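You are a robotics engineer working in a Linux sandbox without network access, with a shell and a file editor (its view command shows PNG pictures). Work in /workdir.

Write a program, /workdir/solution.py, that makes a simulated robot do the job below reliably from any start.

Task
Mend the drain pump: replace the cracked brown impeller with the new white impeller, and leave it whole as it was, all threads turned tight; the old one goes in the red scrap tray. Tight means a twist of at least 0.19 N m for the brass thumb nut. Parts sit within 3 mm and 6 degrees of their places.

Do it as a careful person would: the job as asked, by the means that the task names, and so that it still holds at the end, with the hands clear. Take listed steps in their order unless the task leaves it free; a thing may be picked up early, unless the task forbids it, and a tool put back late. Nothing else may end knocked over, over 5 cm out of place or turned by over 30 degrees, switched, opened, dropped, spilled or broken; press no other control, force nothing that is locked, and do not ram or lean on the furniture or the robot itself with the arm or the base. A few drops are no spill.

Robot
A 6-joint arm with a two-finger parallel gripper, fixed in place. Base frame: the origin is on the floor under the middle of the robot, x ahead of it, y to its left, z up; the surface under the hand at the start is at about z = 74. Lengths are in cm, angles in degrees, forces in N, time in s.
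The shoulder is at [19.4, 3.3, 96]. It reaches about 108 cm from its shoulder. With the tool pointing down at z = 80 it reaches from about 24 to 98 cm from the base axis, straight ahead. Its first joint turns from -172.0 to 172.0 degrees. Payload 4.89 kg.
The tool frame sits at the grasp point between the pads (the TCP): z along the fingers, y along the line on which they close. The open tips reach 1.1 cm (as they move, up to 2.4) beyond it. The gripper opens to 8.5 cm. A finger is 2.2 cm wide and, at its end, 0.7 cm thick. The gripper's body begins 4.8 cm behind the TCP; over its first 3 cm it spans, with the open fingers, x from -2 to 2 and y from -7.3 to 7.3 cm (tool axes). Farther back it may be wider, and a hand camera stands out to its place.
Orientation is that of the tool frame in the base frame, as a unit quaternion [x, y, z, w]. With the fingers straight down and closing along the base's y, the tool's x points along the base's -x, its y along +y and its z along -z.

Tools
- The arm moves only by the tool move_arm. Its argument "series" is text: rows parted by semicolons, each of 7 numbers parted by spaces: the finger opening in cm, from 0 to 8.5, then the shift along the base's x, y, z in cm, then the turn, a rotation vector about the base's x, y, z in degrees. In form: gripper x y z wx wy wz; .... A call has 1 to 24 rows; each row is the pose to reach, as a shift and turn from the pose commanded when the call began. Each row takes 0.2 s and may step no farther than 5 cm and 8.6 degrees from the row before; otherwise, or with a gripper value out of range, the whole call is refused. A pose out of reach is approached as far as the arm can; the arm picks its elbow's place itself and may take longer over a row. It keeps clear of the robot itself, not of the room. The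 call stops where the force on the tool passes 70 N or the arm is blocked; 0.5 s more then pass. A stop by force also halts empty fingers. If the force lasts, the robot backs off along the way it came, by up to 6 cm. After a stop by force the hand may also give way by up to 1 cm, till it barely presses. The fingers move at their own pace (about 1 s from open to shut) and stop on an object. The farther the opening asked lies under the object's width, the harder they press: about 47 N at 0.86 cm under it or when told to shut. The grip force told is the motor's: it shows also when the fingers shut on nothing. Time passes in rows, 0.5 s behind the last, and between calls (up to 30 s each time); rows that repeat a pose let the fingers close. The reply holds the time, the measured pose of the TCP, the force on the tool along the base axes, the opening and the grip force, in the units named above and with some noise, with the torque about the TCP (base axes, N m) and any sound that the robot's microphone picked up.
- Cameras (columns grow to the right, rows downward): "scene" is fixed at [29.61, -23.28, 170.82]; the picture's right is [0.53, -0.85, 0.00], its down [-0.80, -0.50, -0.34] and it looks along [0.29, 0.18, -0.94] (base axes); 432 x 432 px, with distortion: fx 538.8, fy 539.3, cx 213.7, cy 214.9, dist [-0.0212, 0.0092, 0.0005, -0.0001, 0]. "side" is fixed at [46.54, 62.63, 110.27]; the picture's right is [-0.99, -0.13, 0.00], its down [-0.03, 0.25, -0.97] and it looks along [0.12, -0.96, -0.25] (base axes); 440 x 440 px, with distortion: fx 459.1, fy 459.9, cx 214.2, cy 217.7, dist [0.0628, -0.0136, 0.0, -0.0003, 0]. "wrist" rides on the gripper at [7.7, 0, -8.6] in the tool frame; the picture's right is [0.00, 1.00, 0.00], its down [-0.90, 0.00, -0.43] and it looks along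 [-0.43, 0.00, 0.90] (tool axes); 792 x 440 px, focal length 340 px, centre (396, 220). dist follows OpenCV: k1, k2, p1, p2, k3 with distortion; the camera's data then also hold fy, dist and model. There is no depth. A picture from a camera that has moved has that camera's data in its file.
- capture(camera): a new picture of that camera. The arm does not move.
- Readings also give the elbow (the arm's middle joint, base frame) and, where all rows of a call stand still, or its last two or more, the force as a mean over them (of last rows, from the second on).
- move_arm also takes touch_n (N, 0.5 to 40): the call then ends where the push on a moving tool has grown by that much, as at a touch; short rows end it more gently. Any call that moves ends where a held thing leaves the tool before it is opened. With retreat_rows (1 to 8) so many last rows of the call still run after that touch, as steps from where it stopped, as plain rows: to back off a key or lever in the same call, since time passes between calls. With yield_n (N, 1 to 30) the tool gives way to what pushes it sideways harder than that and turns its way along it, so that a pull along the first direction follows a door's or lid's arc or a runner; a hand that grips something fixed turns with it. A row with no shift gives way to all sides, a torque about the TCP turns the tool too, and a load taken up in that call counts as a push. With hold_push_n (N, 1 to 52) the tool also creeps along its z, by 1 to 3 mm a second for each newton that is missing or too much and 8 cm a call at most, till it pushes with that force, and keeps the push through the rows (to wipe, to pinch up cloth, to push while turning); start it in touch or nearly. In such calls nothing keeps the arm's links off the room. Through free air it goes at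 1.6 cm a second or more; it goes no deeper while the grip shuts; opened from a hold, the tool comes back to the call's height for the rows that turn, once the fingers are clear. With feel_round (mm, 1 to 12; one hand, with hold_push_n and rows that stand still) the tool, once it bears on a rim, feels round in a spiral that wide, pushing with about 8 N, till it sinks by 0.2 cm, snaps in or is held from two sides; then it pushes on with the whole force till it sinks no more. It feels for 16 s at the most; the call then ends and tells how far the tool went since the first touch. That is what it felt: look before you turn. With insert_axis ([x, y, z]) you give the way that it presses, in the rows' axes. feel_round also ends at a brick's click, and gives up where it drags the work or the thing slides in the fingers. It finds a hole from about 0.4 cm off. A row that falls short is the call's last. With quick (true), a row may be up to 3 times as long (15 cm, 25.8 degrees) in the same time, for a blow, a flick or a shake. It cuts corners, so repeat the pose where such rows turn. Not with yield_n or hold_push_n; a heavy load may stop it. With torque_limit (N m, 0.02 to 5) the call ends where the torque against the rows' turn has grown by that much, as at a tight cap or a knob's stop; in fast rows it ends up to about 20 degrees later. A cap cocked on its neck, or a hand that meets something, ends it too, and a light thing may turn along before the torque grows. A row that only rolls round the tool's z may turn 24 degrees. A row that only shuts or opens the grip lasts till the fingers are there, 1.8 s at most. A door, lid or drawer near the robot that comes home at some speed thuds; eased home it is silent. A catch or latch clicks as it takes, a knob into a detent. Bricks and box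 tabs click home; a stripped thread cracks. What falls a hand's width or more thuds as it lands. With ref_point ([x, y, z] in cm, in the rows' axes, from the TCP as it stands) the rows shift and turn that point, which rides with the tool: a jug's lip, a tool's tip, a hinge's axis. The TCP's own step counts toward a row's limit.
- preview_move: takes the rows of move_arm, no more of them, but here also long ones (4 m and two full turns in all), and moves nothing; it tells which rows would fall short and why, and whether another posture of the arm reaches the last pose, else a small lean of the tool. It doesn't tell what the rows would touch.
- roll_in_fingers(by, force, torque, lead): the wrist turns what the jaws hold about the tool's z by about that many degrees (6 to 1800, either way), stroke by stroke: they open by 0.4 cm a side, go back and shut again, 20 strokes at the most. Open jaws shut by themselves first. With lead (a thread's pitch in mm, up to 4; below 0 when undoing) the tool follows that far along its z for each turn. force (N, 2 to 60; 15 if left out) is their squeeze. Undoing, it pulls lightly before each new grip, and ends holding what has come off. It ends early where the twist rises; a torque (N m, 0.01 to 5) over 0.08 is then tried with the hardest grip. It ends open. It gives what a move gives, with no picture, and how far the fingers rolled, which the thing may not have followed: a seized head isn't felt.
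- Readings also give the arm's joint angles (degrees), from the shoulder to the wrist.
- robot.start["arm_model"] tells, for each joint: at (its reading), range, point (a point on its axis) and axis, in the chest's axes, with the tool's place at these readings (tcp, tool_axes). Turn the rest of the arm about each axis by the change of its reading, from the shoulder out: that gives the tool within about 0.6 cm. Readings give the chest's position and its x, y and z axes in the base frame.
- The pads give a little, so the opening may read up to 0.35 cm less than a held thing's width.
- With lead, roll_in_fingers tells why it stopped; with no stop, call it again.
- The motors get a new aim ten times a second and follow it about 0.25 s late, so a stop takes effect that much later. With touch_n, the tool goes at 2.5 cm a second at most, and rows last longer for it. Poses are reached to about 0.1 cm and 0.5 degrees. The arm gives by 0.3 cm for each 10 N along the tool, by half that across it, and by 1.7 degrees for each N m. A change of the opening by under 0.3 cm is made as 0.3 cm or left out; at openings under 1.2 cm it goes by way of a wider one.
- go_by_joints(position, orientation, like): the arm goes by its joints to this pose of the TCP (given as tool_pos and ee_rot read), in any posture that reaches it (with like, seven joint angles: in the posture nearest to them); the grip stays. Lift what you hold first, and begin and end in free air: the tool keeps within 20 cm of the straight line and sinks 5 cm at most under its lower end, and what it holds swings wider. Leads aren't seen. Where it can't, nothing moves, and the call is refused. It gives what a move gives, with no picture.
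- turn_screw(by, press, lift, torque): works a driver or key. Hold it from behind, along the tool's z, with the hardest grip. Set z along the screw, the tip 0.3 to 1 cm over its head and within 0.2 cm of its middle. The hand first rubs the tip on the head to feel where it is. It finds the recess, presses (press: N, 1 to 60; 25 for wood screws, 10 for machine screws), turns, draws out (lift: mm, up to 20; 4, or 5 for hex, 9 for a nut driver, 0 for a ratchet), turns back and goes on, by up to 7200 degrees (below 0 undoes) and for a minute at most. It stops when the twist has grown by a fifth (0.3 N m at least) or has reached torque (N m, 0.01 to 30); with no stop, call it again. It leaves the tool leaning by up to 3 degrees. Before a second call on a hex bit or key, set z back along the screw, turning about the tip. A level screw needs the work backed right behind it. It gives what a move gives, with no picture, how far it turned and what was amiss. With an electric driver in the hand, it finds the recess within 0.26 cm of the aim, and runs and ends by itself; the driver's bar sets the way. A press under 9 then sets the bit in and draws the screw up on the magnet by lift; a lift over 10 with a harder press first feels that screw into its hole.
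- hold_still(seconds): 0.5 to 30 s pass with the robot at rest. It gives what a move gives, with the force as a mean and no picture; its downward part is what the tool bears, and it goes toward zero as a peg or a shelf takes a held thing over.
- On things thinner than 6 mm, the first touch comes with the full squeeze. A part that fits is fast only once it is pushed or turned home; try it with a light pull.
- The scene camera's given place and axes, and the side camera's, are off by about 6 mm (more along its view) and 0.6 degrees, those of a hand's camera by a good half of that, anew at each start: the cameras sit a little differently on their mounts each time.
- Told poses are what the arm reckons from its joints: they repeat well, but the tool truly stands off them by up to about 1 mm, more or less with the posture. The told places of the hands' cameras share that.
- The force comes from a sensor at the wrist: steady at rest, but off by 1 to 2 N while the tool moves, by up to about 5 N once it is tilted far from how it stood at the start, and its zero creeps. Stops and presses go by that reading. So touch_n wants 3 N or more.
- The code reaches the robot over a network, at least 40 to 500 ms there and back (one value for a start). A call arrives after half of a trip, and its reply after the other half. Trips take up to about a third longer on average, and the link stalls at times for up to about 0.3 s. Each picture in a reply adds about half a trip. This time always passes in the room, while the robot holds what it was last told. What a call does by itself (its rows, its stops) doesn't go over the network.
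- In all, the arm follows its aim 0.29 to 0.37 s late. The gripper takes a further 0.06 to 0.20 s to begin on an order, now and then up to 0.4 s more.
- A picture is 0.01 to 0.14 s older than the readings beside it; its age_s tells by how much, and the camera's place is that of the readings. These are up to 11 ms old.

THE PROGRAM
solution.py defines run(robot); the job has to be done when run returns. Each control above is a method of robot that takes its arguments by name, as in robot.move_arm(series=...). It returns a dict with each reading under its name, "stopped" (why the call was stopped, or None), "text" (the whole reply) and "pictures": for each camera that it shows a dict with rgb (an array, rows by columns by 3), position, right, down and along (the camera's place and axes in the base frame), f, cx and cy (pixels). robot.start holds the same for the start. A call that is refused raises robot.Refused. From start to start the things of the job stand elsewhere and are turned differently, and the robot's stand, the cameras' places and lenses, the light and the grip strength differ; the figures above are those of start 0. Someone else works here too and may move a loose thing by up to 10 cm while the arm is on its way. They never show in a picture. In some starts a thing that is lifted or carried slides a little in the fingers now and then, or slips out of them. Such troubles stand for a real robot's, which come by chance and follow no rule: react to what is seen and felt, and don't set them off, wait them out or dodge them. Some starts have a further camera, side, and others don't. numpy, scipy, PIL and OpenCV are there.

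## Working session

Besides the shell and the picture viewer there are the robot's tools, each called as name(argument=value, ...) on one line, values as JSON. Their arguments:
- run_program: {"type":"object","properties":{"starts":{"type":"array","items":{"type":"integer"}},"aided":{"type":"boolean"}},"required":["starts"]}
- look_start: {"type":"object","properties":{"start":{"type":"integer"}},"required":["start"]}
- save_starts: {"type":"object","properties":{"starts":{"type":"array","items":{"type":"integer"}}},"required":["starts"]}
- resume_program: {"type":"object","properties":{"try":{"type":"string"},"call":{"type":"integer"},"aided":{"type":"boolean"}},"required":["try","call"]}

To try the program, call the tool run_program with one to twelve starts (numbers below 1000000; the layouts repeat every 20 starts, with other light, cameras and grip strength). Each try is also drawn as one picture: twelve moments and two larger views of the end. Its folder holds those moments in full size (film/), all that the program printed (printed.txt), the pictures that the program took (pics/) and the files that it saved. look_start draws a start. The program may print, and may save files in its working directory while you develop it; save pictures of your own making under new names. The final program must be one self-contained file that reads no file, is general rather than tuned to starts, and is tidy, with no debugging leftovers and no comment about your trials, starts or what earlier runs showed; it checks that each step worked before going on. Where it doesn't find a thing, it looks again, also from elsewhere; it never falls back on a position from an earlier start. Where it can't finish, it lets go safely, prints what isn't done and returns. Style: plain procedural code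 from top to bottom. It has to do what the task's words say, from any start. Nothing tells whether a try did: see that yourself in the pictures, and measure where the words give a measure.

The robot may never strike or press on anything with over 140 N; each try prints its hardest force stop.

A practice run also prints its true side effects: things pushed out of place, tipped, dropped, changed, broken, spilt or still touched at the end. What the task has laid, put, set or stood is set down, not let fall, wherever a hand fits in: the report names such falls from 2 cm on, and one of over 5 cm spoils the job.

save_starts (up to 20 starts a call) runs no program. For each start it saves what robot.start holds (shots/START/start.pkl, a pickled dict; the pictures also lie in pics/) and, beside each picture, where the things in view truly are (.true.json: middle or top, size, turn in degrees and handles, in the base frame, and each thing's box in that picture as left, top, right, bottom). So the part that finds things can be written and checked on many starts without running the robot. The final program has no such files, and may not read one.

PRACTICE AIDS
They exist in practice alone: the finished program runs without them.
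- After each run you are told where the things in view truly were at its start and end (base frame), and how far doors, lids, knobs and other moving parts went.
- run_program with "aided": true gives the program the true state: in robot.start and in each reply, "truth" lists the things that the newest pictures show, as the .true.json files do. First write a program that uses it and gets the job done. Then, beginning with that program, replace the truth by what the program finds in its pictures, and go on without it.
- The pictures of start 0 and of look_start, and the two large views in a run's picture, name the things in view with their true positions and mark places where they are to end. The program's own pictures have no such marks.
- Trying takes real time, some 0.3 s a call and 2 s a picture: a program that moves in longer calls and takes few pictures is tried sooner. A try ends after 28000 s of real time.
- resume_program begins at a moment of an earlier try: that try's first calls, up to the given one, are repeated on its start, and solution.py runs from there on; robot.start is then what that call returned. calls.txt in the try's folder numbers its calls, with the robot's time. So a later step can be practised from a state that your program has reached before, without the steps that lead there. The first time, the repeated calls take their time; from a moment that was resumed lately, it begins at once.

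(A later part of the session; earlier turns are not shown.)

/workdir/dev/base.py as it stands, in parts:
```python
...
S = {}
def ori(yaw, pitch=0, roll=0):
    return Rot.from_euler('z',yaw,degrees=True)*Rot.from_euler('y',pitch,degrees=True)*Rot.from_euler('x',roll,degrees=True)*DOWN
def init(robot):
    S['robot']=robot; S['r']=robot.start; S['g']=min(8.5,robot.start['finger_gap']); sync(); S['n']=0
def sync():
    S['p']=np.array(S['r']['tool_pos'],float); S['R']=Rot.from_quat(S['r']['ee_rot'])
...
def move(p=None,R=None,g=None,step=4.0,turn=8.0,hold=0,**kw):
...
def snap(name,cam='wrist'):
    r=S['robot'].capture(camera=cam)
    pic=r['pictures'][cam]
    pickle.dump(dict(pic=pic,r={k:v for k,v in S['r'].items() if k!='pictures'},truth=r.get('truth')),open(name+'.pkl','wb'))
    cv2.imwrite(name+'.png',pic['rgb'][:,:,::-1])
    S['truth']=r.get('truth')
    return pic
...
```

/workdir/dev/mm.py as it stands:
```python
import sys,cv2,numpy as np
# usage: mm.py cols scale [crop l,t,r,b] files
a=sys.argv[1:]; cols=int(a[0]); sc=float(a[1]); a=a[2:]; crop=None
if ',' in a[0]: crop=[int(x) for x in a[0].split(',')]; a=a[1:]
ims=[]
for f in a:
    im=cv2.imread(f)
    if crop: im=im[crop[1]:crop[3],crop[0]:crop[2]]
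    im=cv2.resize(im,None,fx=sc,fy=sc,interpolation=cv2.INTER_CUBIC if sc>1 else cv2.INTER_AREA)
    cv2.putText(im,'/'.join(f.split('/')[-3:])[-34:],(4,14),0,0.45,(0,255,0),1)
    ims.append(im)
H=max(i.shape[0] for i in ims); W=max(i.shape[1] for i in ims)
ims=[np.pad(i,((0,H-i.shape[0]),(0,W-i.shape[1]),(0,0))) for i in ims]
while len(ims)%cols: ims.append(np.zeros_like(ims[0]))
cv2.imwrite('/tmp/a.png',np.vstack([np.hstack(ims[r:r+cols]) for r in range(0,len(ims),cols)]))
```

View /tmp/a.png

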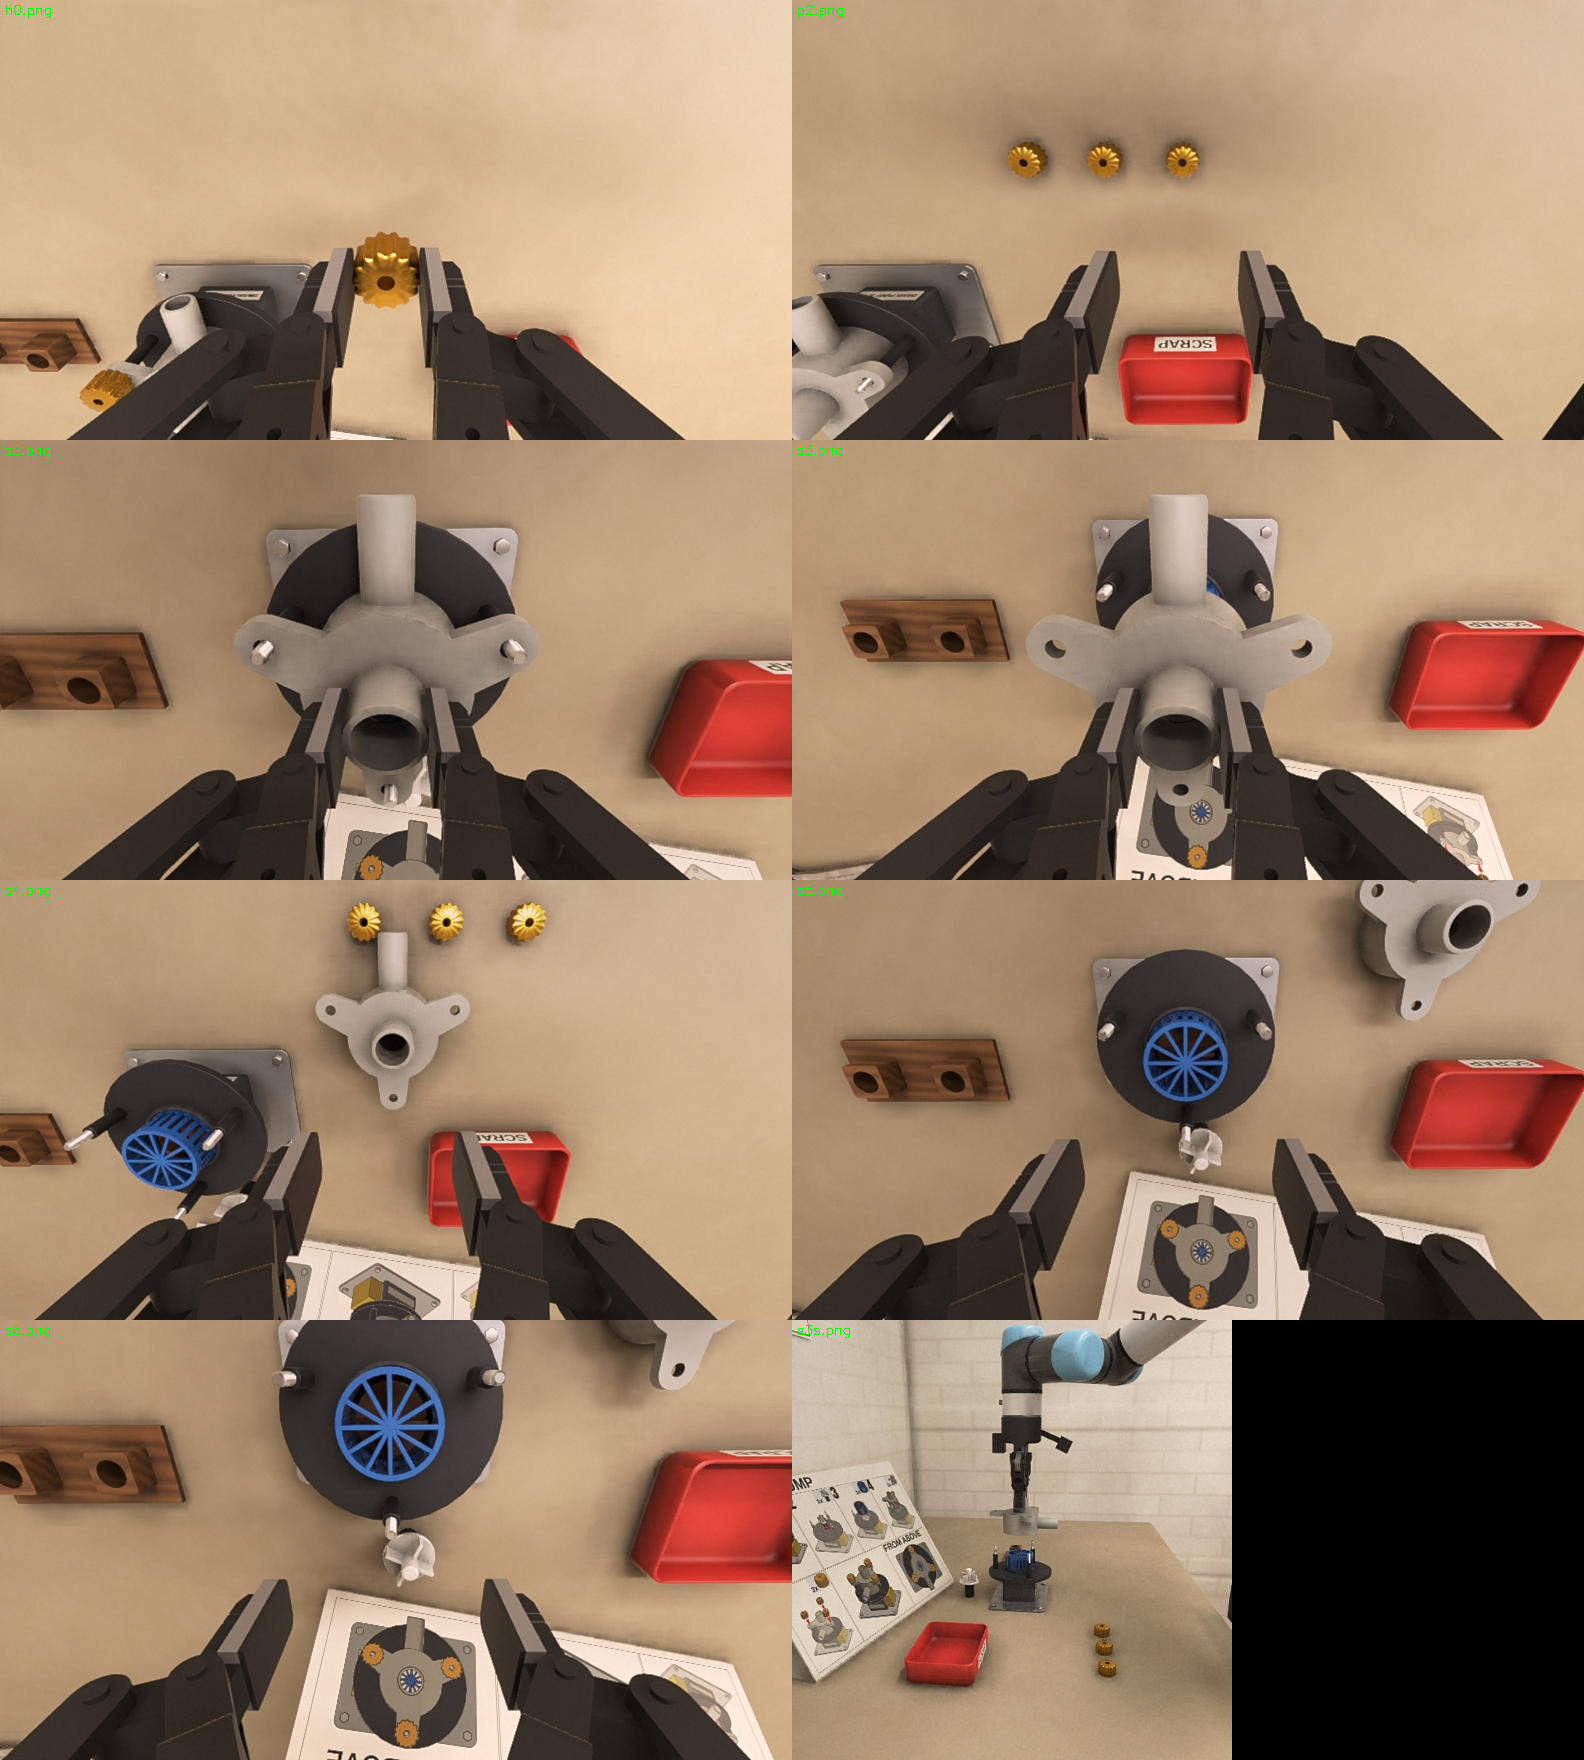

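```bash
cd /workdir/runs; ls -l --time-style=full-iso 00*/solution.py 00*/film.png 00*/calls.txt; ls -l --time-style=full-iso 005_start0/*.pkl | head -20; cat 005_start0/calls.txt | tr '\n' ';'; ls -l --time-style=full-iso ../dev ../solution.py
```

```text
-rw-r--r-- 1 agent agent     338 1970-01-01 00:00:00.000000000 +0000 002_start0/calls.txt
-rw-r--r-- 1 agent agent  858419 1970-01-01 00:00:00.000000000 +0000 002_start0/film.png
-rw-r--r-- 1 agent agent    2507 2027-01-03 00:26:23.890897198 +0000 002_start0/solution.py
-rw-r--r-- 1 agent agent     208 1970-01-01 00:00:00.000000000 +0000 003_start0/calls.txt
-rw-r--r-- 1 agent agent  845087 1970-01-01 00:00:00.000000000 +0000 003_start0/film.png
-rw-r--r-- 1 agent agent    2324 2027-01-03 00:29:16.793894668 +0000 003_start0/solution.py
-rw-r--r-- 1 agent agent     320 1970-01-01 00:00:00.000000000 +0000 004_start0/calls.txt
-rw-r--r-- 1 agent agent  934704 1970-01-01 00:00:00.000000000 +0000 004_start0/film.png
-rw-r--r-- 1 agent agent    2297 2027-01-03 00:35:01.312277246 +0000 004_start0/solution.py
-rw-r--r-- 1 agent agent    1416 1970-01-01 00:00:00.000000000 +0000 005_start0/calls.txt
-rw-r--r-- 1 agent agent 1064010 1970-01-01 00:00:00.000000000 +0000 005_start0/film.png
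-rw-r--r-- 1 agent agent    3288 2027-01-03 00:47:18.628496075 +0000 005_start0/solution.py
-rw-r--r-- 1 agent agent 1049098 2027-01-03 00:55:17.075491277 +0000 005_start0/h0.pkl
-rw-r--r-- 1 agent agent 1048820 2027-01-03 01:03:16.084240831 +0000 005_start0/h1.pkl
-rw-r--r-- 1 agent agent 1048818 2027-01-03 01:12:41.257480514 +0000 005_start0/h2.pkl
-rw-r--r-- 1 agent agent 1048816 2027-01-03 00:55:34.717934866 +0000 005_start0/p0.pkl
-rw-r--r-- 1 agent agent 1048832 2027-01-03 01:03:42.955862601 +0000 005_start0/p1.pkl
-rw-r--r-- 1 agent agent 1048815 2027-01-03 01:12:57.856903777 +0000 005_start0/p2.pkl
-rw-r--r-- 1 agent agent 1049606 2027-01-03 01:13:02.271305514 +0000 005_start0/s1.pkl
-rw-r--r-- 1 agent agent  585074 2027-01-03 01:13:03.499253022 +0000 005_start0/s1s.pkl
-rw-r--r-- 1 agent agent 1049670 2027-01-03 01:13:16.398971289 +0000 005_start0/s2.pkl
-rw-r--r-- 1 agent agent 1049466 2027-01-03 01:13:24.659764647 +0000 005_start0/s3.pkl
-rw-r--r-- 1 agent agent  585070 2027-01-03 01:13:25.644599002 +0000 005_start0/s3s.pkl
-rw-r--r-- 1 agent agent 1049595 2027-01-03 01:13:40.893247499 +0000 005_start0/s4.pkl
-rw-r--r-- 1 agent agent 1049868 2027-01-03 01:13:43.718486409 +0000 005_start0/s5.pkl
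-rw-r--r-- 1 agent agent 1049866 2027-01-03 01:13:46.140255531 +0000 005_start0/s6.pkl
-rw-r--r-- 1 agent agent  585334 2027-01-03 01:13:47.281405308 +0000 005_start0/s6s.pkl
1 3.0 s move_arm;2 4.8 s move_arm;3 8.6 s move_arm;4 8.7 s capture;5 11.2 s move_arm;6 11.3 s capture;7 79.3 s roll_in_fingers;8 79.4 s capture;9 150.3 s roll_in_fingers;10 214.5 s roll_in_fingers;11 214.6 s capture;12 294.4 s roll_in_fingers;13 294.5 s capture;14 295.6 s move_arm;15 296.5 s move_arm;16 298.7 s move_arm;17 298.8 s capture;18 300.5 s move_arm;19 302.0 s move_arm;20 303.9 s move_arm;21 305.5 s move_arm;22 305.6 s capture;23 307.7 s move_arm;24 310.6 s move_arm;25 378.3 s roll_in_fingers;26 441.9 s roll_in_fingers;27 503.0 s roll_in_fingers;28 504.1 s move_arm;29 507.7 s move_arm;30 507.8 s capture;31 509.5 s move_arm;32 511.1 s move_arm;33 513.1 s move_arm;34 514.7 s move_arm;35 514.8 s capture;36 517.2 s move_arm;37 520.1 s move_arm;38 589.6 s roll_in_fingers;39 653.6 s roll_in_fingers;40 718.1 s roll_in_fingers;41 761.7 s roll_in_fingers;42 762.7 s move_arm;43 766.5 s move_arm;44 766.6 s capture;45 768.3 s move_arm;46 769.7 s move_arm;47 772.1 s move_arm;48 773.6 s move_arm;49 773.7 s capture;50 776.4 s move_arm;51 776.5 s capture;52 776.7 s capture;53 780.7 s move_arm;54 783.1 s move_arm;55 783.2 s capture;56 785.6 s move_arm;57 785.8 s capture;58 786.0 s capture;59 787.8 s move_arm;60 789.2 s move_arm;61 791.1 s move_arm;62 793.0 s move_arm;63 794.6 s move_arm;64 794.7 s capture;65 796.6 s move_arm;66 796.7 s capture;67 797.9 s move_arm;68 798.0 s capture;69 798.2 s capture;-rw-r--r-- 1 agent agent 3288 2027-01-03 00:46:44.762470636 +0000 ../solution.py

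../dev:
total 20
-rw-r--r-- 1 agent agent 1794 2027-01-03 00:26:02.781941579 +0000 base.py
-rw-r--r-- 1 agent agent  713 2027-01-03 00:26:02.782418252 +0000 e1.py
-rw-r--r-- 1 agent agent  503 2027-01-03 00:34:41.031286210 +0000 e2.py
-rw-r--r-- 1 agent agent 1494 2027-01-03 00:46:44.758470636 +0000 e3.py
-rw-r--r-- 1 agent agent  778 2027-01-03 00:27:38.750422299 +0000 mm.py
```

```bash
cd /workdir; cat > dev/e4.py <<'E'
import time
def rows(rs,**kw):
    S['r']=S['robot'].move_arm(series='; '.join('%.2f %.3f %.3f %.3f %.3f %.3f %.3f'%tuple(r) for r in rs),**kw)
    if S['r']['stopped']: sync()
    else:
        S['p']=S['p']+rs[-1][1:4]; S['R']=Rot.from_rotvec(rs[-1][4:],degrees=True)*S['R']
    S['g']=rs[-1][0]
    return S['r']
def tr(key):
    o=[t for t in S['truth'] if key in t['name']]
    print('   ',[(t['name'][:9],t.get('centre',t.get('top')),t['yaw'],t.get('tilt')) for t in o]); return o
def sh(tag):
    r=S['r']; print(tag,'t',r['time'],r['tool_pos'],'F',r['force'],'M',r['moment'],'gap',r['finger_gap'],r['gripper_force'],'j6',r['joint angles'][-1],(r['stopped'] or '')[:50])
def spin(by,dz=0,g=None,**kw):
    g=S['g'] if g is None else g
    n=int(np.ceil(abs(by)/kw.pop('per',23.9)))
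    return rows([[g,0,0,0,0,0,0]]*(g!=S['g'])+[[g,0,0,dz*(i+1)/n,0,0,by*(i+1)/n] for i in range(n)],**kw)
def yaw_now():
    x=S['R'].apply([-1,0,0]); return np.degrees(np.arctan2(x[1],x[0]))
def run(robot):
    init(robot); S['truth']=robot.start['truth']
    h=tr('grey')[0]; psi=h['yaw']; th=psi+90
    Rz=Rot.from_euler('z',psi,degrees=True).as_matrix()[:2,:2]
    c=np.array(h['centre'][:2])+Rz@[0,.6]
    P=lambda x,y: c+Rz@[x,y]
    nuts=[P(0,5.1),P(-4.62,-2.155),P(4.62,-2.155)]
    nt=np.array([t['centre'][:2] for t in tr('nut')])
    if len(nt)==3: c=c+0.75*(nt.mean(0)-np.mean(nuts,0)); nuts=[P(0,5.1),P(-4.62,-2.155),P(4.62,-2.155)]
    park=[P(-26,-5),P(-26,-11),P(-26,-17)]; hp=P(-16,-13); sp=P(-15,0)
    move([*S['p'][:2],108])
    move([*P(0,0),108],ori(th),g=8.5); snap('c0')
    for i,(dy,z,a) in enumerate([(0,95,0),(0,95,90),(0,95,-90)]):
        move([*c,z],ori(th+a)); snap('c%d'%(i+1))
    move(R=ori(th))
    for k in range(3):
        move([*nuts[k],90],g=3.5); 
        spin(S['r']['joint angles'][-1]-165)
        move([*nuts[k],86.65],step=1.5); f0=S['r']['force'][2]
        for i in range(12):
            if i==0:
                spin(24,g=1.6,per=4); sh('break'); spin(306,0.085+0.15)
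            else: spin(330,0.092+0.15,g=1.6)
            sh('undo%d'%i)
            if S['r']['force'][2]>f0-2.5 and i>3:
                move(S['p']+[0,0,.2]); sh('pull')
                if S['r']['force'][2]>f0-3: break
                move(S['p']-[0,0,.2])
            spin(-330,-0.15,g=3.4)
        move([*nuts[k],90]); spin(S['r']['joint angles'][-1]); snap('h%d'%k); tr('nut'); move([*park[k],90],ori(th)); move([*park[k],77.6]); move([*park[k],76],touch_n=4); sh('set')
        move(g=4.5); move([*park[k],90]); snap('p%d'%k); tr('nut')
    move([*c,93],ori(th),g=5); snap('s1')
    move([*c,86.8],step=1.5); move(g=1.5); sh('housing grip'); snap('s2')
    move([*c,94],step=1); sh('housing up'); snap('s3')
    move([*hp,94]);  move([*hp,81.6]); move([*hp,80],touch_n=4); sh('set'); move(g=5); move([*hp,93]); snap('s4'); tr('hous')
    move([*c,93],g=6.8); snap('s5'); move([*c,83.9],step=1.5); snap('s6'); move(g=5.0); sh('strainer grip'); snap('s7')
    move([*c,92],step=1); sh('up'); snap('s8'); move([*sp,92]); move([*sp,78.7]); move([*sp,77],touch_n=4); sh('set'); move(g=6.8); move([*sp,90]); snap('s9'); tr('strai')
    move([*c,90],g=3); snap('i1'); move([*P(0,6),90]); snap('i2'); snap('i2s','side'); move([*c,88]); move([*c,84.2],step=1); snap('i3'); move(g=0); sh('old grip'); snap('i4')
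    move([*c,85.2],step=.3); sh('pull'); move([*c,94],step=1); sh('up'); snap('i5'); snap('i5s','side'); tr('crack')
    t=P(-27,8); move([*t,94]); move([*t,82.6]); move([*t,80.5],touch_n=4); sh('set'); move(g=3); move([*t,94]); snap('i6'); tr('crack')
    move([*P(0,3),92]); snap('b1'); move([*P(0,7),90]); snap('b2')
    w=np.array(tr('white')[0]['centre'][:2])
    move([*w,92]); snap('w1'); w=np.array(tr('white')[0]['centre'][:2])
    move([*w,86]); snap('w2'); w=np.array(tr('white')[0]['centre'][:2])
    move([*w,81.4],step=1.5); snap('w3'); move(g=0); sh('new grip'); snap('w4')
    move([*w,94],step=2); snap('w5'); tr('white'); move([*c,94]); move([*c,88.2]); snap('w6'); tr('white')
    move([*c,83.6],touch_n=5); sh('insert'); snap('w7'); tr('white')
    move(g=3); move([*c,92]); snap('w8'); tr('white')
    move([*sp,92],g=6.8); snap('t0'); sp=np.array(tr('strai')[0]['centre'][:2]); move([*sp,77.9],step=2); move(g=5.0); move([*sp,92]); move([*c,92]); move([*c,87.5]); snap('t1'); move([*c,83.3],touch_n=5); sh('strainer in'); move(g=6.8); move([*c,93]); snap('t2'); tr('strai')
    move([*hp,93],g=5); snap('u0'); tr('hous'); move([*hp,80.8],step=2); move(g=1.5); move([*hp,94]); move([*c,94]); move([*c,90.8]); snap('u1'); move([*c,86.2],touch_n=6); sh('housing in'); move(g=5); move([*c,93]); snap('u2'); tr('hous')
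    for k in range(3):
        move([*S['p'][:2],90]); move([*park[k],90],ori(th),g=4.5); snap('n%d'%k)
        q=min([np.array(t['centre'][:2]) for t in tr('nut')],key=lambda q:np.linalg.norm(q-park[k]))
        move([*q,76.65],step=2); move(g=1.6); move([*q,90]); move([*nuts[k],90]); snap('m%d'%k)
        spin(S['r']['joint angles'][-1]+165); move([*nuts[k],88.2]); move([*nuts[k],86.6],touch_n=4); sh('on stud'); snap('o%d'%k); tr('nut')
        for i in range(10):
            if i==0: spin(-330,-0.092,hold_push_n=5,torque_limit=.1); sync()
            else: spin(-330,-0.092,g=1.6,torque_limit=.1)
            sh('do%d'%i)
            if S['r']['stopped']: break
            if i<2: snap('q%d%d'%(k,i)); tr('nut')
            spin(330,0,g=3.4)
        for i in range(12):
            if S['r']['moment'][2]>.3: break
            spin(-3); sh('tight')
        move(g=3.4); snap('r%d'%k); tr('nut'); move([*nuts[k],90]); spin(S['r']['joint angles'][-1])
    move([*c,100],ori(th)); snap('end')
E
cat dev/base.py dev/e4.py > solution.py
```

```text
(no output)
```

run_program(starts=[0,5,9], aided=true)

```text
start 0: the program ran to its end; ended at 600 s after 308 calls; force stops 0; side effects: none; picture: runs/006_start0/film.png
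truly, at the start (base frame, cm): new white impeller middle [65.9, -23.8, 77.0], turned -25.0 degrees; blue lint strainer middle [55.5, -25.0, 81.7], turned -90.0 degrees; grey pump housing middle [54.9, -25.0, 83.4], turned -90.0 degrees; brass thumb nut middle [60.6, -25.0, 84.8], turned -90.0 degrees; brass thumb nut middle [53.4, -20.4, 84.8], turned -90.0 degrees; brass thumb nut middle [53.4, -29.6, 84.8], turned -90.0 degrees; cracked brown impeller middle [55.5, -25.0, 79.8], turned -90.0 degrees; scrap top [63.5, 2.0, 74.4], turned -90.0 degrees; wooden impeller stand middle [59.5, -48.7, 75.4], turned -90.0 degrees
truly, at the end (base frame, cm): new white impeller middle [55.5, -25.0, 79.8], turned -25.0 degrees; blue lint strainer middle [55.5, -25.1, 81.7], turned -89.0 degrees; grey pump housing middle [55.0, -25.0, 83.4], turned -90.0 degrees; brass thumb nut middle [60.6, -25.0, 84.8], turned -73.0 degrees; brass thumb nut middle [53.4, -20.4, 84.8], turned -50.0 degrees; brass thumb nut middle [43.3, -6.0, 74.8], turned -69.0 degrees; cracked brown impeller middle [63.5, 2.0, 77.4], turned -90.0 degrees; scrap top [63.5, 2.0, 74.4], turned -90.0 degrees; wooden impeller stand middle [59.5, -48.7, 75.4], turned -90.0 degrees; leaflet middle [85.0, -12.7, 87.3], turned -103.0 degrees; red scrap tray middle [63.5, 2.0, 75.7], turned -90.0 degrees
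 0.04] gap 2.57 41.7 j6 170.6 
tight t 545.3 [53.42, -20.36, 86.52] F [0.2, 0.4, -1.1] M [-0.16, 0.07, 0.18] gap 2.57 42.2 j6 173.4 
tight t 546.3 [53.41, -20.36, 86.52] F [-0.3, -0.4, -0.9] M [0.16, -0.11, 0.11] gap 2.57 42.0 j6 175.3 
    [('brass thu', [60.6, -25.0, 84.8], -79.0, 0), ('brass thu', [53.4, -20.4, 84.8], -42.0, 0), ('brass thu', [38.6, 1.0, 74.8], -67.0, 0)]
    [('brass thu', [60.6, -25.0, 84.8], -79.0, 0), ('brass thu', [53.4, -20.4, 84.8], -42.0, 0), ('brass thu', [38.6, 1.0, 74.8], -67.0, 0)]
on stud t 566.9 [53.36, -29.69, 86.52] F [-0.3, -0.1, -0.9] M [0.01, -0.04, 0.02] gap 1.55 0.0 j6 -165.1 
    [('brass thu', [60.6, -25.0, 84.8], -79.0, 0), ('brass thu', [53.4, -20.4, 84.8], -42.0, 0), ('brass thu', [43.3, -6.0, 74.8], -69.0, 0)]
do0 t 573.7 [53.25, -29.65, 86.36] F [-2.2, 2.0, 6.8] M [0.13, 0.13, 0.06] gap 1.55 0.9 j6 165.0 
    [('brass thu', [60.6, -25.0, 84.8], -79.0, 0), ('brass thu', [53.4, -20.4, 84.8], -50.0, 0), ('brass thu', [43.3, -6.0, 74.8], -69.0, 0)]
do1 t 582.5 [53.22, -29.63, 86.36] F [0.3, -0.1, 0.8] M [0.05, -0.03, 0.01] gap 1.55 0.1 j6 -53.9 stopped in row 7: the torque grew by the amount as
tight t 583.5 [53.2, -29.63, 86.36] F [-0.5, -0.3, -1.1] M [0.05, -0.06, 0.01] gap 1.55 0.1 j6 -51.5 
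tight t 584.5 [53.2, -29.63, 86.36] F [0.3, -0.3, -0.7] M [0.04, 0.05, -0.01] gap 1.55 0.0 j6 -48.7 
tight t 585.4 [53.19, -29.63, 86.36] F [0.5, 0.0, -0.5] M [-0.01, 0.07, 0.0] gap 1.55 0.1 j6 -45.5 
tight t 586.4 [53.2, -29.63, 86.36] F [0.2, 0.0, -0.7] M [0.0, 0.02, -0.01] gap 1.55 0.0 j6 -42.7 
tight t 587.4 [53.2, -29.63, 86.36] F [0.1, -0.4, -1.0] M [0.06, 0.03, 0.01] gap 1.55 0.1 j6 -39.5 
tight t 588.3 [53.19, -29.63, 86.36] F [0.4, -0.2, -1.0] M [0.02, 0.06, 0.01] gap 1.55 0.0 j6 -36.6 
tight t 589.3 [53.2, -29.63, 86.36] F [0.2, -0.1, -0.9] M [0.02, 0.02, 0.0] gap 1.55 0.0 j6 -33.8 
tight t 590.3 [53.2, -29.63, 86.36] F [-0.1, -0.1, -0.8] M [0.01, -0.01, 0.0] gap 1.55 0.1 j6 -30.6 
tight t 591.2 [53.2, -29.63, 86.36] F [0.2, 0.1, -0.5] M [-0.01, 0.02, 0.01] gap 1.55 0.1 j6 -27.5 
tight t 592.2 [53.2, -29.63, 86.36] F [0.0, 0.7, -0.7] M [-0.08, 0.0, 0.0] gap 1.55 0.0 j6 -24.7 
tight t 593.2 [53.2, -29.63, 86.36] F [-0.5, 0.2, -0.8] M [-0.01, -0.07, 0.01] gap 1.55 0.1 j6 -21.6 
tight t 594.2 [53.2, -29.63, 86.36] F [0.4, 0.4, -0.2] M [-0.06, 0.06, 0.0] gap 1.55 0.0 j6 -18.7 
    [('brass thu', [60.6, -25.0, 84.8], -73.0, 0), ('brass thu', [53.4, -20.4, 84.8], -50.0, 0), ('brass thu', [43.3, -6.0, 74.8], -69.0, 0)]

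start 5: the program ran to its end; ended at 610 s after 302 calls; force stops 0; side effects: none; picture: runs/006_start5/film.png
truly, at the start (base frame, cm): new white impeller middle [66.9, -29.3, 77.0], turned 148.0 degrees; blue lint strainer middle [55.5, -20.0, 81.7], turned -90.0 degrees; grey pump housing middle [54.9, -20.0, 83.4], turned -90.0 degrees; brass thumb nut middle [60.6, -20.0, 84.8], turned -90.0 degrees; brass thumb nut middle [53.4, -15.4, 84.8], turned -90.0 degrees; brass thumb nut middle [53.4, -24.6, 84.8], turned -90.0 degrees; cracked brown impeller middle [55.5, -20.0, 79.8], turned -90.0 degrees; scrap top [63.5, 7.0, 74.4], turned -90.0 degrees; red scrap tray middle [63.5, 7.0, 75.7], turned -90.0 degrees
truly, at the end (base frame, cm): new white impeller middle [55.6, -20.0, 79.8], turned 148.0 degrees; blue lint strainer middle [55.5, -20.0, 81.7], turned -90.0 degrees; grey pump housing middle [55.0, -20.0, 83.4], turned -90.0 degrees; brass thumb nut middle [60.6, -20.0, 84.8], turned 37.0 degrees; brass thumb nut middle [53.4, -15.4, 84.8], turned 72.0 degrees; brass thumb nut middle [53.4, -24.6, 84.8], turned 52.0 degrees; cracked brown impeller middle [63.5, 7.1, 77.4], turned -91.0 degrees; scrap top [63.5, 7.0, 74.4], turned -90.0 degrees; wooden impeller stand middle [59.5, -43.7, 75.4], turned -90.0 degrees; red scrap tray middle [63.5, 7.0, 75.7], turned -90.0 degrees; leaflet middle [91.3, -17.5, 87.3], turned -88.0 degrees
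7] F [0.9, -0.9, 0.8] M [-0.03, 0.22, 0.16] gap 2.39 33.9 j6 4.0 
tight t 520.9 [53.38, -15.38, 86.47] F [0.1, -0.7, 0.7] M [0.09, 0.15, 0.19] gap 2.39 34.4 j6 7.2 
    [('brass thu', [60.6, -20.0, 84.8], 37.0, 0), ('brass thu', [53.4, -15.4, 84.8], 72.0, 0), ('brass thu', [38.5, 6.0, 74.8], -67.0, 0)]
    [('brass thu', [60.6, -20.0, 84.8], 37.0, 0), ('brass thu', [53.4, -15.4, 84.8], 72.0, 0), ('brass thu', [38.5, 6.0, 74.8], -67.0, 0)]
on stud t 542.2 [53.41, -24.68, 87.23] F [1.1, -0.3, 1.6] M [0.09, 0.13, 0.03] gap 2.39 34.1 j6 -164.8 stopped in row 1: the force on the tool changed by
    [('brass thu', [60.6, -20.0, 84.8], 37.0, 0), ('brass thu', [53.4, -15.4, 84.8], 72.0, 0), ('brass thu', [53.4, -24.6, 85.4], 55.0, 0)]
do0 t 546.5 [53.44, -24.64, 87.13] F [0.5, 0.6, 2.0] M [0.01, 0.11, 0.03] gap 2.39 33.9 j6 165.1 
    [('brass thu', [60.6, -20.0, 84.8], 37.0, 0), ('brass thu', [53.4, -15.4, 84.8], 72.0, 0), ('brass thu', [53.4, -24.6, 85.3], 86.0, 0)]
do1 t 556.7 [53.47, -24.67, 86.91] F [1.7, -0.6, 0.5] M [0.17, 0.14, 0.04] gap 2.55 29.4 j6 165.0 
    [('brass thu', [60.6, -20.0, 84.8], 37.0, 0), ('brass thu', [53.4, -15.4, 84.8], 72.0, 0), ('brass thu', [53.4, -24.6, 85.2], 116.0, 0)]
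do2 t 565.9 [53.4, -24.63, 86.83] F [1.6, 1.8, 0.3] M [0.13, 0.17, 0.04] gap 2.55 30.8 j6 165.2 
do3 t 574.4 [53.43, -24.64, 86.75] F [2.1, -0.5, 0.0] M [0.19, 0.2, 0.02] gap 2.39 33.9 j6 165.1 
do4 t 582.6 [53.44, -24.67, 86.65] F [4.6, -0.3, 0.6] M [0.07, 0.08, 0.03] gap 2.55 29.5 j6 165.2 
do5 t 591.3 [53.45, -24.64, 86.56] F [1.6, 0.0, -0.3] M [0.16, 0.17, 0.03] gap 2.55 30.9 j6 165.0 
do6 t 598.3 [53.31, -24.57, 86.54] F [0.2, 0.0, 1.5] M [-0.06, 0.28, -0.05] gap 2.39 34.4 j6 2.3 stopped in row 10: the torque grew by the amount a
tight t 599.2 [53.31, -24.57, 86.54] F [1.2, -1.0, -0.4] M [0.37, -0.02, 0.12] gap 2.39 34.2 j6 4.5 
tight t 600.2 [53.32, -24.56, 86.54] F [0.5, 0.3, 0.6] M [-0.09, 0.18, 0.05] gap 2.39 34.2 j6 7.5 
tight t 601.2 [53.32, -24.56, 86.54] F [0.4, -0.6, -0.3] M [0.14, -0.11, 0.21] gap 2.39 33.8 j6 10.5 
tight t 602.2 [53.33, -24.56, 86.54] F [0.2, 0.1, 0.3] M [0.2, -0.06, 0.19] gap 2.39 34.1 j6 13.3 
tight t 603.1 [53.33, -24.56, 86.54] F [2.6, -1.2, -0.2] M [0.01, 0.45, 0.27] gap 2.39 34.3 j6 16.1 
tight t 604.1 [53.33, -24.56, 86.54] F [-0.3, -1.3, 0.4] M [0.37, -0.03, 0.36] gap 2.39 34.4 j6 19.2 
    [('brass thu', [60.6, -20.0, 84.8], 37.0, 0), ('brass thu', [53.4, -15.4, 84.8], 72.0, 0), ('brass thu', [53.4, -24.6, 84.8], 52.0, 0)]

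start 9: the program ran to its end; ended at 655 s after 298 calls; force stops 0; side effects: none; picture: runs/006_start9/film.png
truly, at the start (base frame, cm): new white impeller middle [65.8, 3.5, 77.0], turned -28.0 degrees; blue lint strainer middle [67.5, 18.0, 81.7], turned -45.0 degrees; grey pump housing middle [67.1, 17.6, 83.4], turned -45.0 degrees; brass thumb nut middle [71.1, 21.6, 84.8], turned -45.0 degrees; brass thumb nut middle [62.7, 19.8, 84.8], turned -45.0 degrees; brass thumb nut middle [69.3, 13.2, 84.8], turned -45.0 degrees; cracked brown impeller middle [67.5, 18.0, 79.8], turned -45.0 degrees; scrap top [54.1, 42.8, 74.4], turned -45.0 degrees
truly, at the end (base frame, cm): new white impeller middle [67.5, 18.0, 79.8], turned -31.0 degrees; blue lint strainer middle [67.5, 18.0, 81.7], turned -45.0 degrees; grey pump housing middle [67.1, 17.7, 83.4], turned -45.0 degrees; brass thumb nut middle [71.1, 21.6, 84.8], turned 45.0 degrees; brass thumb nut middle [62.7, 19.8, 84.8], turned 97.0 degrees; brass thumb nut middle [69.3, 13.2, 84.8], turned 72.0 degrees; cracked brown impeller middle [54.1, 42.8, 77.4], turned -45.0 degrees; scrap top [54.1, 42.8, 74.4], turned -45.0 degrees; wooden impeller stand middle [87.2, 4.1, 75.4], turned -45.0 degrees; leaflet middle [89.6, 42.1, 87.3], turned -41.0 degrees; red scrap tray middle [54.1, 42.8, 75.7], turned -45.0 degrees
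.8], 45.0, 0), ('brass thu', [62.7, 19.8, 84.8], 97.0, 0), ('brass thu', [37.0, 24.4, 74.8], -22.0, 0)]
    [('brass thu', [71.1, 21.6, 84.8], 45.0, 0), ('brass thu', [62.7, 19.8, 84.8], 97.0, 0), ('brass thu', [37.0, 24.4, 74.8], -22.0, 0)]
on stud t 576.2 [69.32, 13.22, 87.22] F [-0.6, 0.2, 0.2] M [0.0, -0.09, 0.02] gap 2.41 38.0 j6 -164.6 stopped in row 1: the force on the tool changed by
    [('brass thu', [71.1, 21.6, 84.8], 45.0, 0), ('brass thu', [62.7, 19.8, 84.8], 97.0, 0), ('brass thu', [69.3, 13.2, 85.4], 96.0, 0)]
do0 t 580.8 [69.3, 13.23, 87.13] F [-0.7, -0.1, 4.4] M [0.01, 0.0, 0.05] gap 2.41 38.2 j6 165.3 
    [('brass thu', [71.1, 21.6, 84.8], 45.0, 0), ('brass thu', [62.7, 19.8, 84.8], 97.0, 0), ('brass thu', [69.3, 13.2, 85.3], 126.0, 0)]
do1 t 591.4 [69.24, 13.23, 86.82] F [-0.4, 0.6, -0.6] M [-0.03, -0.01, 0.04] gap 2.56 33.3 j6 165.0 
    [('brass thu', [71.1, 21.6, 84.8], 45.0, 0), ('brass thu', [62.7, 19.8, 84.8], 97.0, 0), ('brass thu', [69.3, 13.2, 85.2], 156.0, 0)]
do2 t 601.9 [69.27, 13.23, 86.78] F [-0.7, 0.6, 0.0] M [-0.03, -0.08, 0.03] gap 2.56 34.1 j6 165.3 
do3 t 610.9 [69.26, 13.22, 86.67] F [-0.4, 0.3, -0.1] M [0.03, -0.04, 0.03] gap 2.41 38.0 j6 165.0 
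do4 t 621.5 [69.25, 13.21, 86.62] F [-0.2, 0.1, 0.0] M [0.02, -0.01, 0.04] gap 2.56 33.0 j6 165.2 
do5 t 631.2 [69.24, 13.22, 86.55] F [0.4, 0.6, 0.2] M [-0.02, -0.04, 0.03] gap 2.56 34.1 j6 165.2 
do6 t 638.9 [69.28, 13.22, 86.45] F [-0.8, -0.1, -0.4] M [0.01, -0.07, -0.33] gap 2.56 39.0 j6 22.4 stopped in row 11: the torque grew by the amount a
tight t 640.0 [69.29, 13.22, 86.45] F [0.1, 0.0, -0.3] M [-0.05, 0.04, 0.28] gap 2.59 36.1 j6 19.3 
tight t 641.2 [69.29, 13.22, 86.45] F [-0.2, 0.3, 0.5] M [-0.05, -0.02, 0.21] gap 2.59 36.0 j6 22.1 
tight t 642.3 [69.29, 13.22, 86.45] F [-0.7, 0.1, -0.8] M [-0.06, -0.08, 0.17] gap 2.56 35.7 j6 25.5 
tight t 643.5 [69.29, 13.22, 86.45] F [0.0, 0.2, -0.1] M [-0.06, 0.02, 0.1] gap 2.56 34.1 j6 28.6 
tight t 644.6 [69.29, 13.22, 86.45] F [-0.3, 0.4, 0.0] M [-0.06, -0.03, 0.06] gap 2.52 33.6 j6 31.7 
tight t 645.7 [69.28, 13.22, 86.45] F [-0.6, 0.2, -0.5] M [-0.03, -0.06, 0.02] gap 2.48 31.6 j6 34.8 
tight t 646.8 [69.28, 13.22, 86.45] F [-0.2, 0.2, 0.1] M [-0.02, 0.0, -0.05] gap 2.45 30.5 j6 37.7 
tight t 647.9 [69.28, 13.22, 86.45] F [-0.4, -0.1, -0.1] M [-0.02, -0.03, 0.39] gap 2.41 37.8 j6 39.9 
    [('brass thu', [71.1, 21.6, 84.8], 45.0, 0), ('brass thu', [62.7, 19.8, 84.8], 97.0, 0), ('brass thu', [69.3, 13.2, 84.8], 72.0, 0)]
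```

```bash
cd /workdir/runs; ls -l --time-style=full-iso 006_start*/c0.pkl 006_start*/end.pkl; grep -v '^    \[' 006_start9/printed.txt | cut -c1-130 | sed -n '1,12p;32,100p'
```

```text
-rw-r--r-- 1 agent agent 1049864 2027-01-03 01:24:34.707232032 +0000 006_start0/c0.pkl
-rw-r--r-- 1 agent agent 1049870 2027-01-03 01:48:25.054626709 +0000 006_start0/end.pkl
-rw-r--r-- 1 agent agent 1049869 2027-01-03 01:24:33.217644347 +0000 006_start5/c0.pkl
-rw-r--r-- 1 agent agent 1049879 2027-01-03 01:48:43.083552251 +0000 006_start5/end.pkl
-rw-r--r-- 1 agent agent 1049874 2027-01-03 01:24:35.047702726 +0000 006_start9/c0.pkl
-rw-r--r-- 1 agent agent 1049869 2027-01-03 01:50:49.033761628 +0000 006_start9/end.pkl
break t 29.1 [71.16, 21.65, 86.65] F [-0.3, -0.3, 0.4] M [0.06, -0.02, -0.02] gap 2.41 38.0 j6 140.9 
undo0 t 32.7 [71.19, 21.6, 86.74] F [-0.5, 0.2, -3.0] M [-0.02, -0.09, -0.02] gap 2.41 37.8 j6 -165.0 
undo1 t 41.2 [71.2, 21.61, 86.86] F [-0.1, 0.4, -3.2] M [-0.01, -0.05, -0.02] gap 2.56 32.9 j6 -165.3 
undo2 t 50.0 [71.18, 21.61, 86.94] F [0.4, 0.0, -2.6] M [0.07, 0.0, -0.02] gap 2.56 34.2 j6 -165.0 
undo3 t 58.8 [71.16, 21.62, 87.01] F [0.1, 0.0, -1.4] M [0.01, 0.01, -0.03] gap 2.41 38.0 j6 -165.1 
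undo4 t 67.5 [71.17, 21.61, 87.05] F [-0.4, -0.2, -3.3] M [0.09, -0.07, -0.03] gap 2.56 32.8 j6 -165.3 
undo5 t 76.1 [71.15, 21.63, 87.22] F [-0.2, -0.3, -3.0] M [0.05, 0.0, -0.02] gap 2.56 34.9 j6 -165.1 
undo6 t 84.7 [71.17, 21.65, 87.37] F [-0.6, -0.1, -0.5] M [0.01, -0.07, -0.01] gap 2.41 37.8 j6 -165.1 
pull t 85.8 [71.16, 21.66, 87.56] F [-0.6, -0.1, -0.9] M [0.03, -0.07, -0.01] gap 2.41 38.4 j6 -165.1 
set t 95.2 [45.61, 32.8, 76.75] F [-0.3, -0.1, 1.0] M [0.01, -0.01, 0.02] gap 2.41 38.2 j6 -20.5 stopped in row 1: the force on th
break t 108.1 [62.78, 19.79, 86.71] F [1.8, -1.7, 2.1] M [-0.08, -0.03, -0.01] gap 2.41 38.0 j6 141.1 
undo0 t 112.0 [62.77, 19.78, 86.78] F [2.6, -1.1, -2.9] M [-0.08, 0.05, -0.02] gap 2.41 38.1 j6 -165.1 
housing up t 270.2 [67.53, 18.01, 93.97] F [-0.3, 0.5, -1.5] M [-0.07, -0.02, 0.01] gap 2.99 38.6 j6 -40.8 
set t 275.9 [47.11, 20.13, 80.82] F [0.0, 0.4, 0.1] M [0.0, -0.09, 0.03] gap 2.99 38.3 j6 -36.0 stopped in row 1: the force on the
strainer grip t 286.0 [67.49, 18.01, 83.92] F [-0.2, 0.4, 0.2] M [-0.07, 0.01, 0.02] gap 5.26 18.3 j6 -40.8 
up t 289.0 [67.46, 18.02, 92.01] F [-0.5, 0.0, -0.7] M [0.0, -0.06, -0.01] gap 5.26 18.0 j6 -40.8 
set t 294.3 [56.93, 28.66, 77.89] F [-0.3, 0.2, 0.9] M [-0.04, 0.0, 0.03] gap 5.26 18.3 j6 -28.9 stopped in row 1: the force on th
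old grip t 307.1 [67.47, 17.98, 84.26] F [0.1, 0.2, 1.6] M [0.01, 0.0, 0.02] gap 1.19 38.5 j6 -40.8 
pull t 309.2 [67.43, 17.99, 85.17] F [-0.2, 0.0, -1.3] M [0.01, -0.01, 0.01] gap 1.19 39.4 j6 -40.8 
up t 311.9 [67.41, 17.98, 93.97] F [-0.1, 0.1, -0.9] M [-0.03, 0.02, -0.01] gap 1.19 38.8 j6 -40.8 
set t 318.1 [54.03, 42.71, 81.86] F [-0.1, 0.2, 0.7] M [0.03, -0.05, 0.02] gap 1.19 38.8 j6 -15.4 stopped in row 1: the force on t
new grip t 334.0 [65.79, 3.52, 81.44] F [0.2, -0.2, 2.1] M [0.02, 0.0, 0.01] gap 1.19 39.3 j6 -54.6 
insert t 343.2 [67.53, 18.02, 84.3] F [-0.3, 0.1, 0.2] M [0.02, -0.04, 0.03] gap 1.15 39.4 j6 -40.8 stopped in row 2: the force on
strainer in t 360.8 [67.54, 18.06, 83.87] F [-0.2, 0.3, 0.5] M [-0.02, -0.06, 0.01] gap 5.26 18.1 j6 -40.8 stopped in row 2: the f
housing in t 378.8 [67.53, 18.04, 86.82] F [-0.1, 0.3, 0.6] M [-0.05, -0.07, 0.03] gap 2.99 39.2 j6 -40.8 stopped in row 2: the fo
on stud t 399.8 [71.09, 21.59, 87.51] F [0.1, 0.1, 0.5] M [0.01, -0.04, 0.03] gap 2.41 37.7 j6 -164.9 stopped in row 1: the force 
do0 t 404.4 [71.22, 21.66, 87.18] F [5.5, 1.8, 3.2] M [0.06, -0.15, 0.04] gap 2.41 37.9 j6 165.1 
do1 t 413.6 [71.04, 21.59, 86.82] F [-0.3, 0.1, -0.3] M [0.02, -0.01, 0.05] gap 2.56 33.4 j6 164.9 
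do2 t 422.9 [71.07, 21.59, 86.72] F [-0.2, 0.2, -0.2] M [0.01, -0.01, 0.05] gap 2.56 34.4 j6 164.6 
do3 t 432.7 [71.08, 21.59, 86.64] F [0.0, 0.2, 0.0] M [0.0, -0.01, 0.04] gap 2.41 38.1 j6 164.7 
do4 t 441.7 [71.09, 21.61, 86.57] F [-0.4, 0.3, -0.2] M [-0.02, -0.06, 0.05] gap 2.56 32.6 j6 164.7 
do5 t 450.9 [71.09, 21.61, 86.44] F [-0.1, 0.3, -0.5] M [-0.02, -0.02, 0.04] gap 2.56 34.4 j6 164.9 
do6 t 459.7 [71.19, 21.56, 86.41] F [0.9, 1.7, 0.1] M [-0.18, 0.14, -0.16] gap 2.41 37.9 j6 68.0 stopped in row 13: the torque gre
tight t 460.8 [71.19, 21.56, 86.41] F [-0.8, -0.3, 0.3] M [-0.21, 0.03, 0.2] gap 2.41 38.1 j6 65.8 
tight t 461.9 [71.19, 21.56, 86.41] F [1.0, 0.3, -0.9] M [0.03, 0.19, 0.26] gap 2.41 38.5 j6 68.9 
tight t 463.0 [71.19, 21.56, 86.41] F [-0.5, 0.5, -0.6] M [-0.13, -0.29, 0.27] gap 2.41 38.4 j6 71.7 
tight t 464.1 [71.18, 21.56, 86.41] F [-0.5, 0.3, -0.6] M [0.04, -0.14, 0.32] gap 2.41 38.2 j6 74.7 
on stud t 486.5 [62.81, 19.75, 87.22] F [-0.6, -0.1, 0.1] M [0.05, -0.05, 0.02] gap 2.41 38.2 j6 -165.2 stopped in row 1: the forc
do0 t 492.1 [62.8, 19.8, 87.15] F [1.3, 1.6, 3.9] M [0.0, 0.03, 0.04] gap 2.41 38.1 j6 164.5 
do1 t 501.5 [62.7, 19.76, 86.85] F [-1.4, 0.5, -0.4] M [0.04, -0.09, 0.02] gap 2.56 32.4 j6 164.6 
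do2 t 512.1 [62.75, 19.77, 86.74] F [-0.5, 0.1, -0.2] M [0.03, -0.05, 0.03] gap 2.56 34.7 j6 164.7 
do3 t 521.2 [62.76, 19.76, 86.68] F [-0.2, 0.2, -0.4] M [-0.02, -0.06, 0.03] gap 2.41 38.1 j6 164.6 
do4 t 530.2 [62.74, 19.76, 86.5] F [-0.8, 0.2, -0.5] M [0.03, -0.08, 0.05] gap 2.56 32.5 j6 164.7 
do5 t 539.0 [62.77, 19.76, 86.45] F [0.0, -0.2, -0.2] M [0.01, -0.03, 0.05] gap 2.56 34.6 j6 164.6 
do6 t 546.6 [62.75, 19.77, 86.43] F [-0.4, 0.7, 0.2] M [-0.09, -0.14, -0.05] gap 2.41 38.7 j6 4.8 stopped in row 10: the torque gr
tight t 547.8 [62.75, 19.77, 86.43] F [-1.2, -0.6, 0.9] M [-0.22, -0.14, 0.1] gap 2.41 38.2 j6 4.9 
tight t 548.9 [62.75, 19.77, 86.43] F [0.7, 1.7, -0.4] M [-0.19, 0.1, 0.18] gap 2.41 38.0 j6 8.0 
tight t 550.0 [62.75, 19.77, 86.43] F [-1.2, 0.1, 1.4] M [-0.23, 0.13, 0.14] gap 2.41 38.2 j6 10.9 
tight t 551.1 [62.75, 19.77, 86.42] F [0.9, 0.4, -0.2] M [-0.22, 0.17, 0.17] gap 2.41 38.6 j6 13.6 
tight t 552.3 [62.75, 19.77, 86.42] F [0.2, 0.7, 0.0] M [-0.2, -0.2, 0.26] gap 2.41 38.1 j6 16.5 
tight t 553.4 [62.75, 19.77, 86.42] F [0.6, 0.5, -0.2] M [-0.22, 0.07, 0.28] gap 2.41 37.7 j6 19.7 
tight t 554.5 [62.75, 19.77, 86.42] F [-1.4, -0.3, -0.5] M [0.13, -0.24, 0.4] gap 2.41 38.3 j6 22.3 
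on stud t 576.2 [69.32, 13.22, 87.22] F [-0.6, 0.2, 0.2] M [0.0, -0.09, 0.02] gap 2.41 38.0 j6 -164.6 stopped in row 1: the force 
do0 t 580.8 [69.3, 13.23, 87.13] F [-0.7, -0.1, 4.4] M [0.01, 0.0, 0.05] gap 2.41 38.2 j6 165.3 
do1 t 591.4 [69.24, 13.23, 86.82] F [-0.4, 0.6, -0.6] M [-0.03, -0.01, 0.04] gap 2.56 33.3 j6 165.0 
do2 t 601.9 [69.27, 13.23, 86.78] F [-0.7, 0.6, 0.0] M [-0.03, -0.08, 0.03] gap 2.56 34.1 j6 165.3 
do3 t 610.9 [69.26, 13.22, 86.67] F [-0.4, 0.3, -0.1] M [0.03, -0.04, 0.03] gap 2.41 38.0 j6 165.0 
do4 t 621.5 [69.25, 13.21, 86.62] F [-0.2, 0.1, 0.0] M [0.02, -0.01, 0.04] gap 2.56 33.0 j6 165.2 
do5 t 631.2 [69.24, 13.22, 86.55] F [0.4, 0.6, 0.2] M [-0.02, -0.04, 0.03] gap 2.56 34.1 j6 165.2 
do6 t 638.9 [69.28, 13.22, 86.45] F [-0.8, -0.1, -0.4] M [0.01, -0.07, -0.33] gap 2.56 39.0 j6 22.4 stopped in row 11: the torque 
tight t 640.0 [69.29, 13.22, 86.45] F [0.1, 0.0, -0.3] M [-0.05, 0.04, 0.28] gap 2.59 36.1 j6 19.3 
tight t 641.2 [69.29, 13.22, 86.45] F [-0.2, 0.3, 0.5] M [-0.05, -0.02, 0.21] gap 2.59 36.0 j6 22.1 
tight t 642.3 [69.29, 13.22, 86.45] F [-0.7, 0.1, -0.8] M [-0.06, -0.08, 0.17] gap 2.56 35.7 j6 25.5 
tight t 643.5 [69.29, 13.22, 86.45] F [0.0, 0.2, -0.1] M [-0.06, 0.02, 0.1] gap 2.56 34.1 j6 28.6 
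tight t 644.6 [69.29, 13.22, 86.45] F [-0.3, 0.4, 0.0] M [-0.06, -0.03, 0.06] gap 2.52 33.6 j6 31.7 
tight t 645.7 [69.28, 13.22, 86.45] F [-0.6, 0.2, -0.5] M [-0.03, -0.06, 0.02] gap 2.48 31.6 j6 34.8 
tight t 646.8 [69.28, 13.22, 86.45] F [-0.2, 0.2, 0.1] M [-0.02, 0.0, -0.05] gap 2.45 30.5 j6 37.7 
tight t 647.9 [69.28, 13.22, 86.45] F [-0.4, -0.1, -0.1] M [-0.02, -0.03, 0.39] gap 2.41 37.8 j6 39.9 
```

```bash
cd /workdir/runs/006_start5; python3 ../../dev/mm.py 4 1.15 200,0,600,440 s7.png i1.png i2.png i3.png i5.png i6.png b1.png b2.png w1.png w2.png w3.png w5.png w6.png t1.png u1.png m2.png
```

```text
(no output)
```

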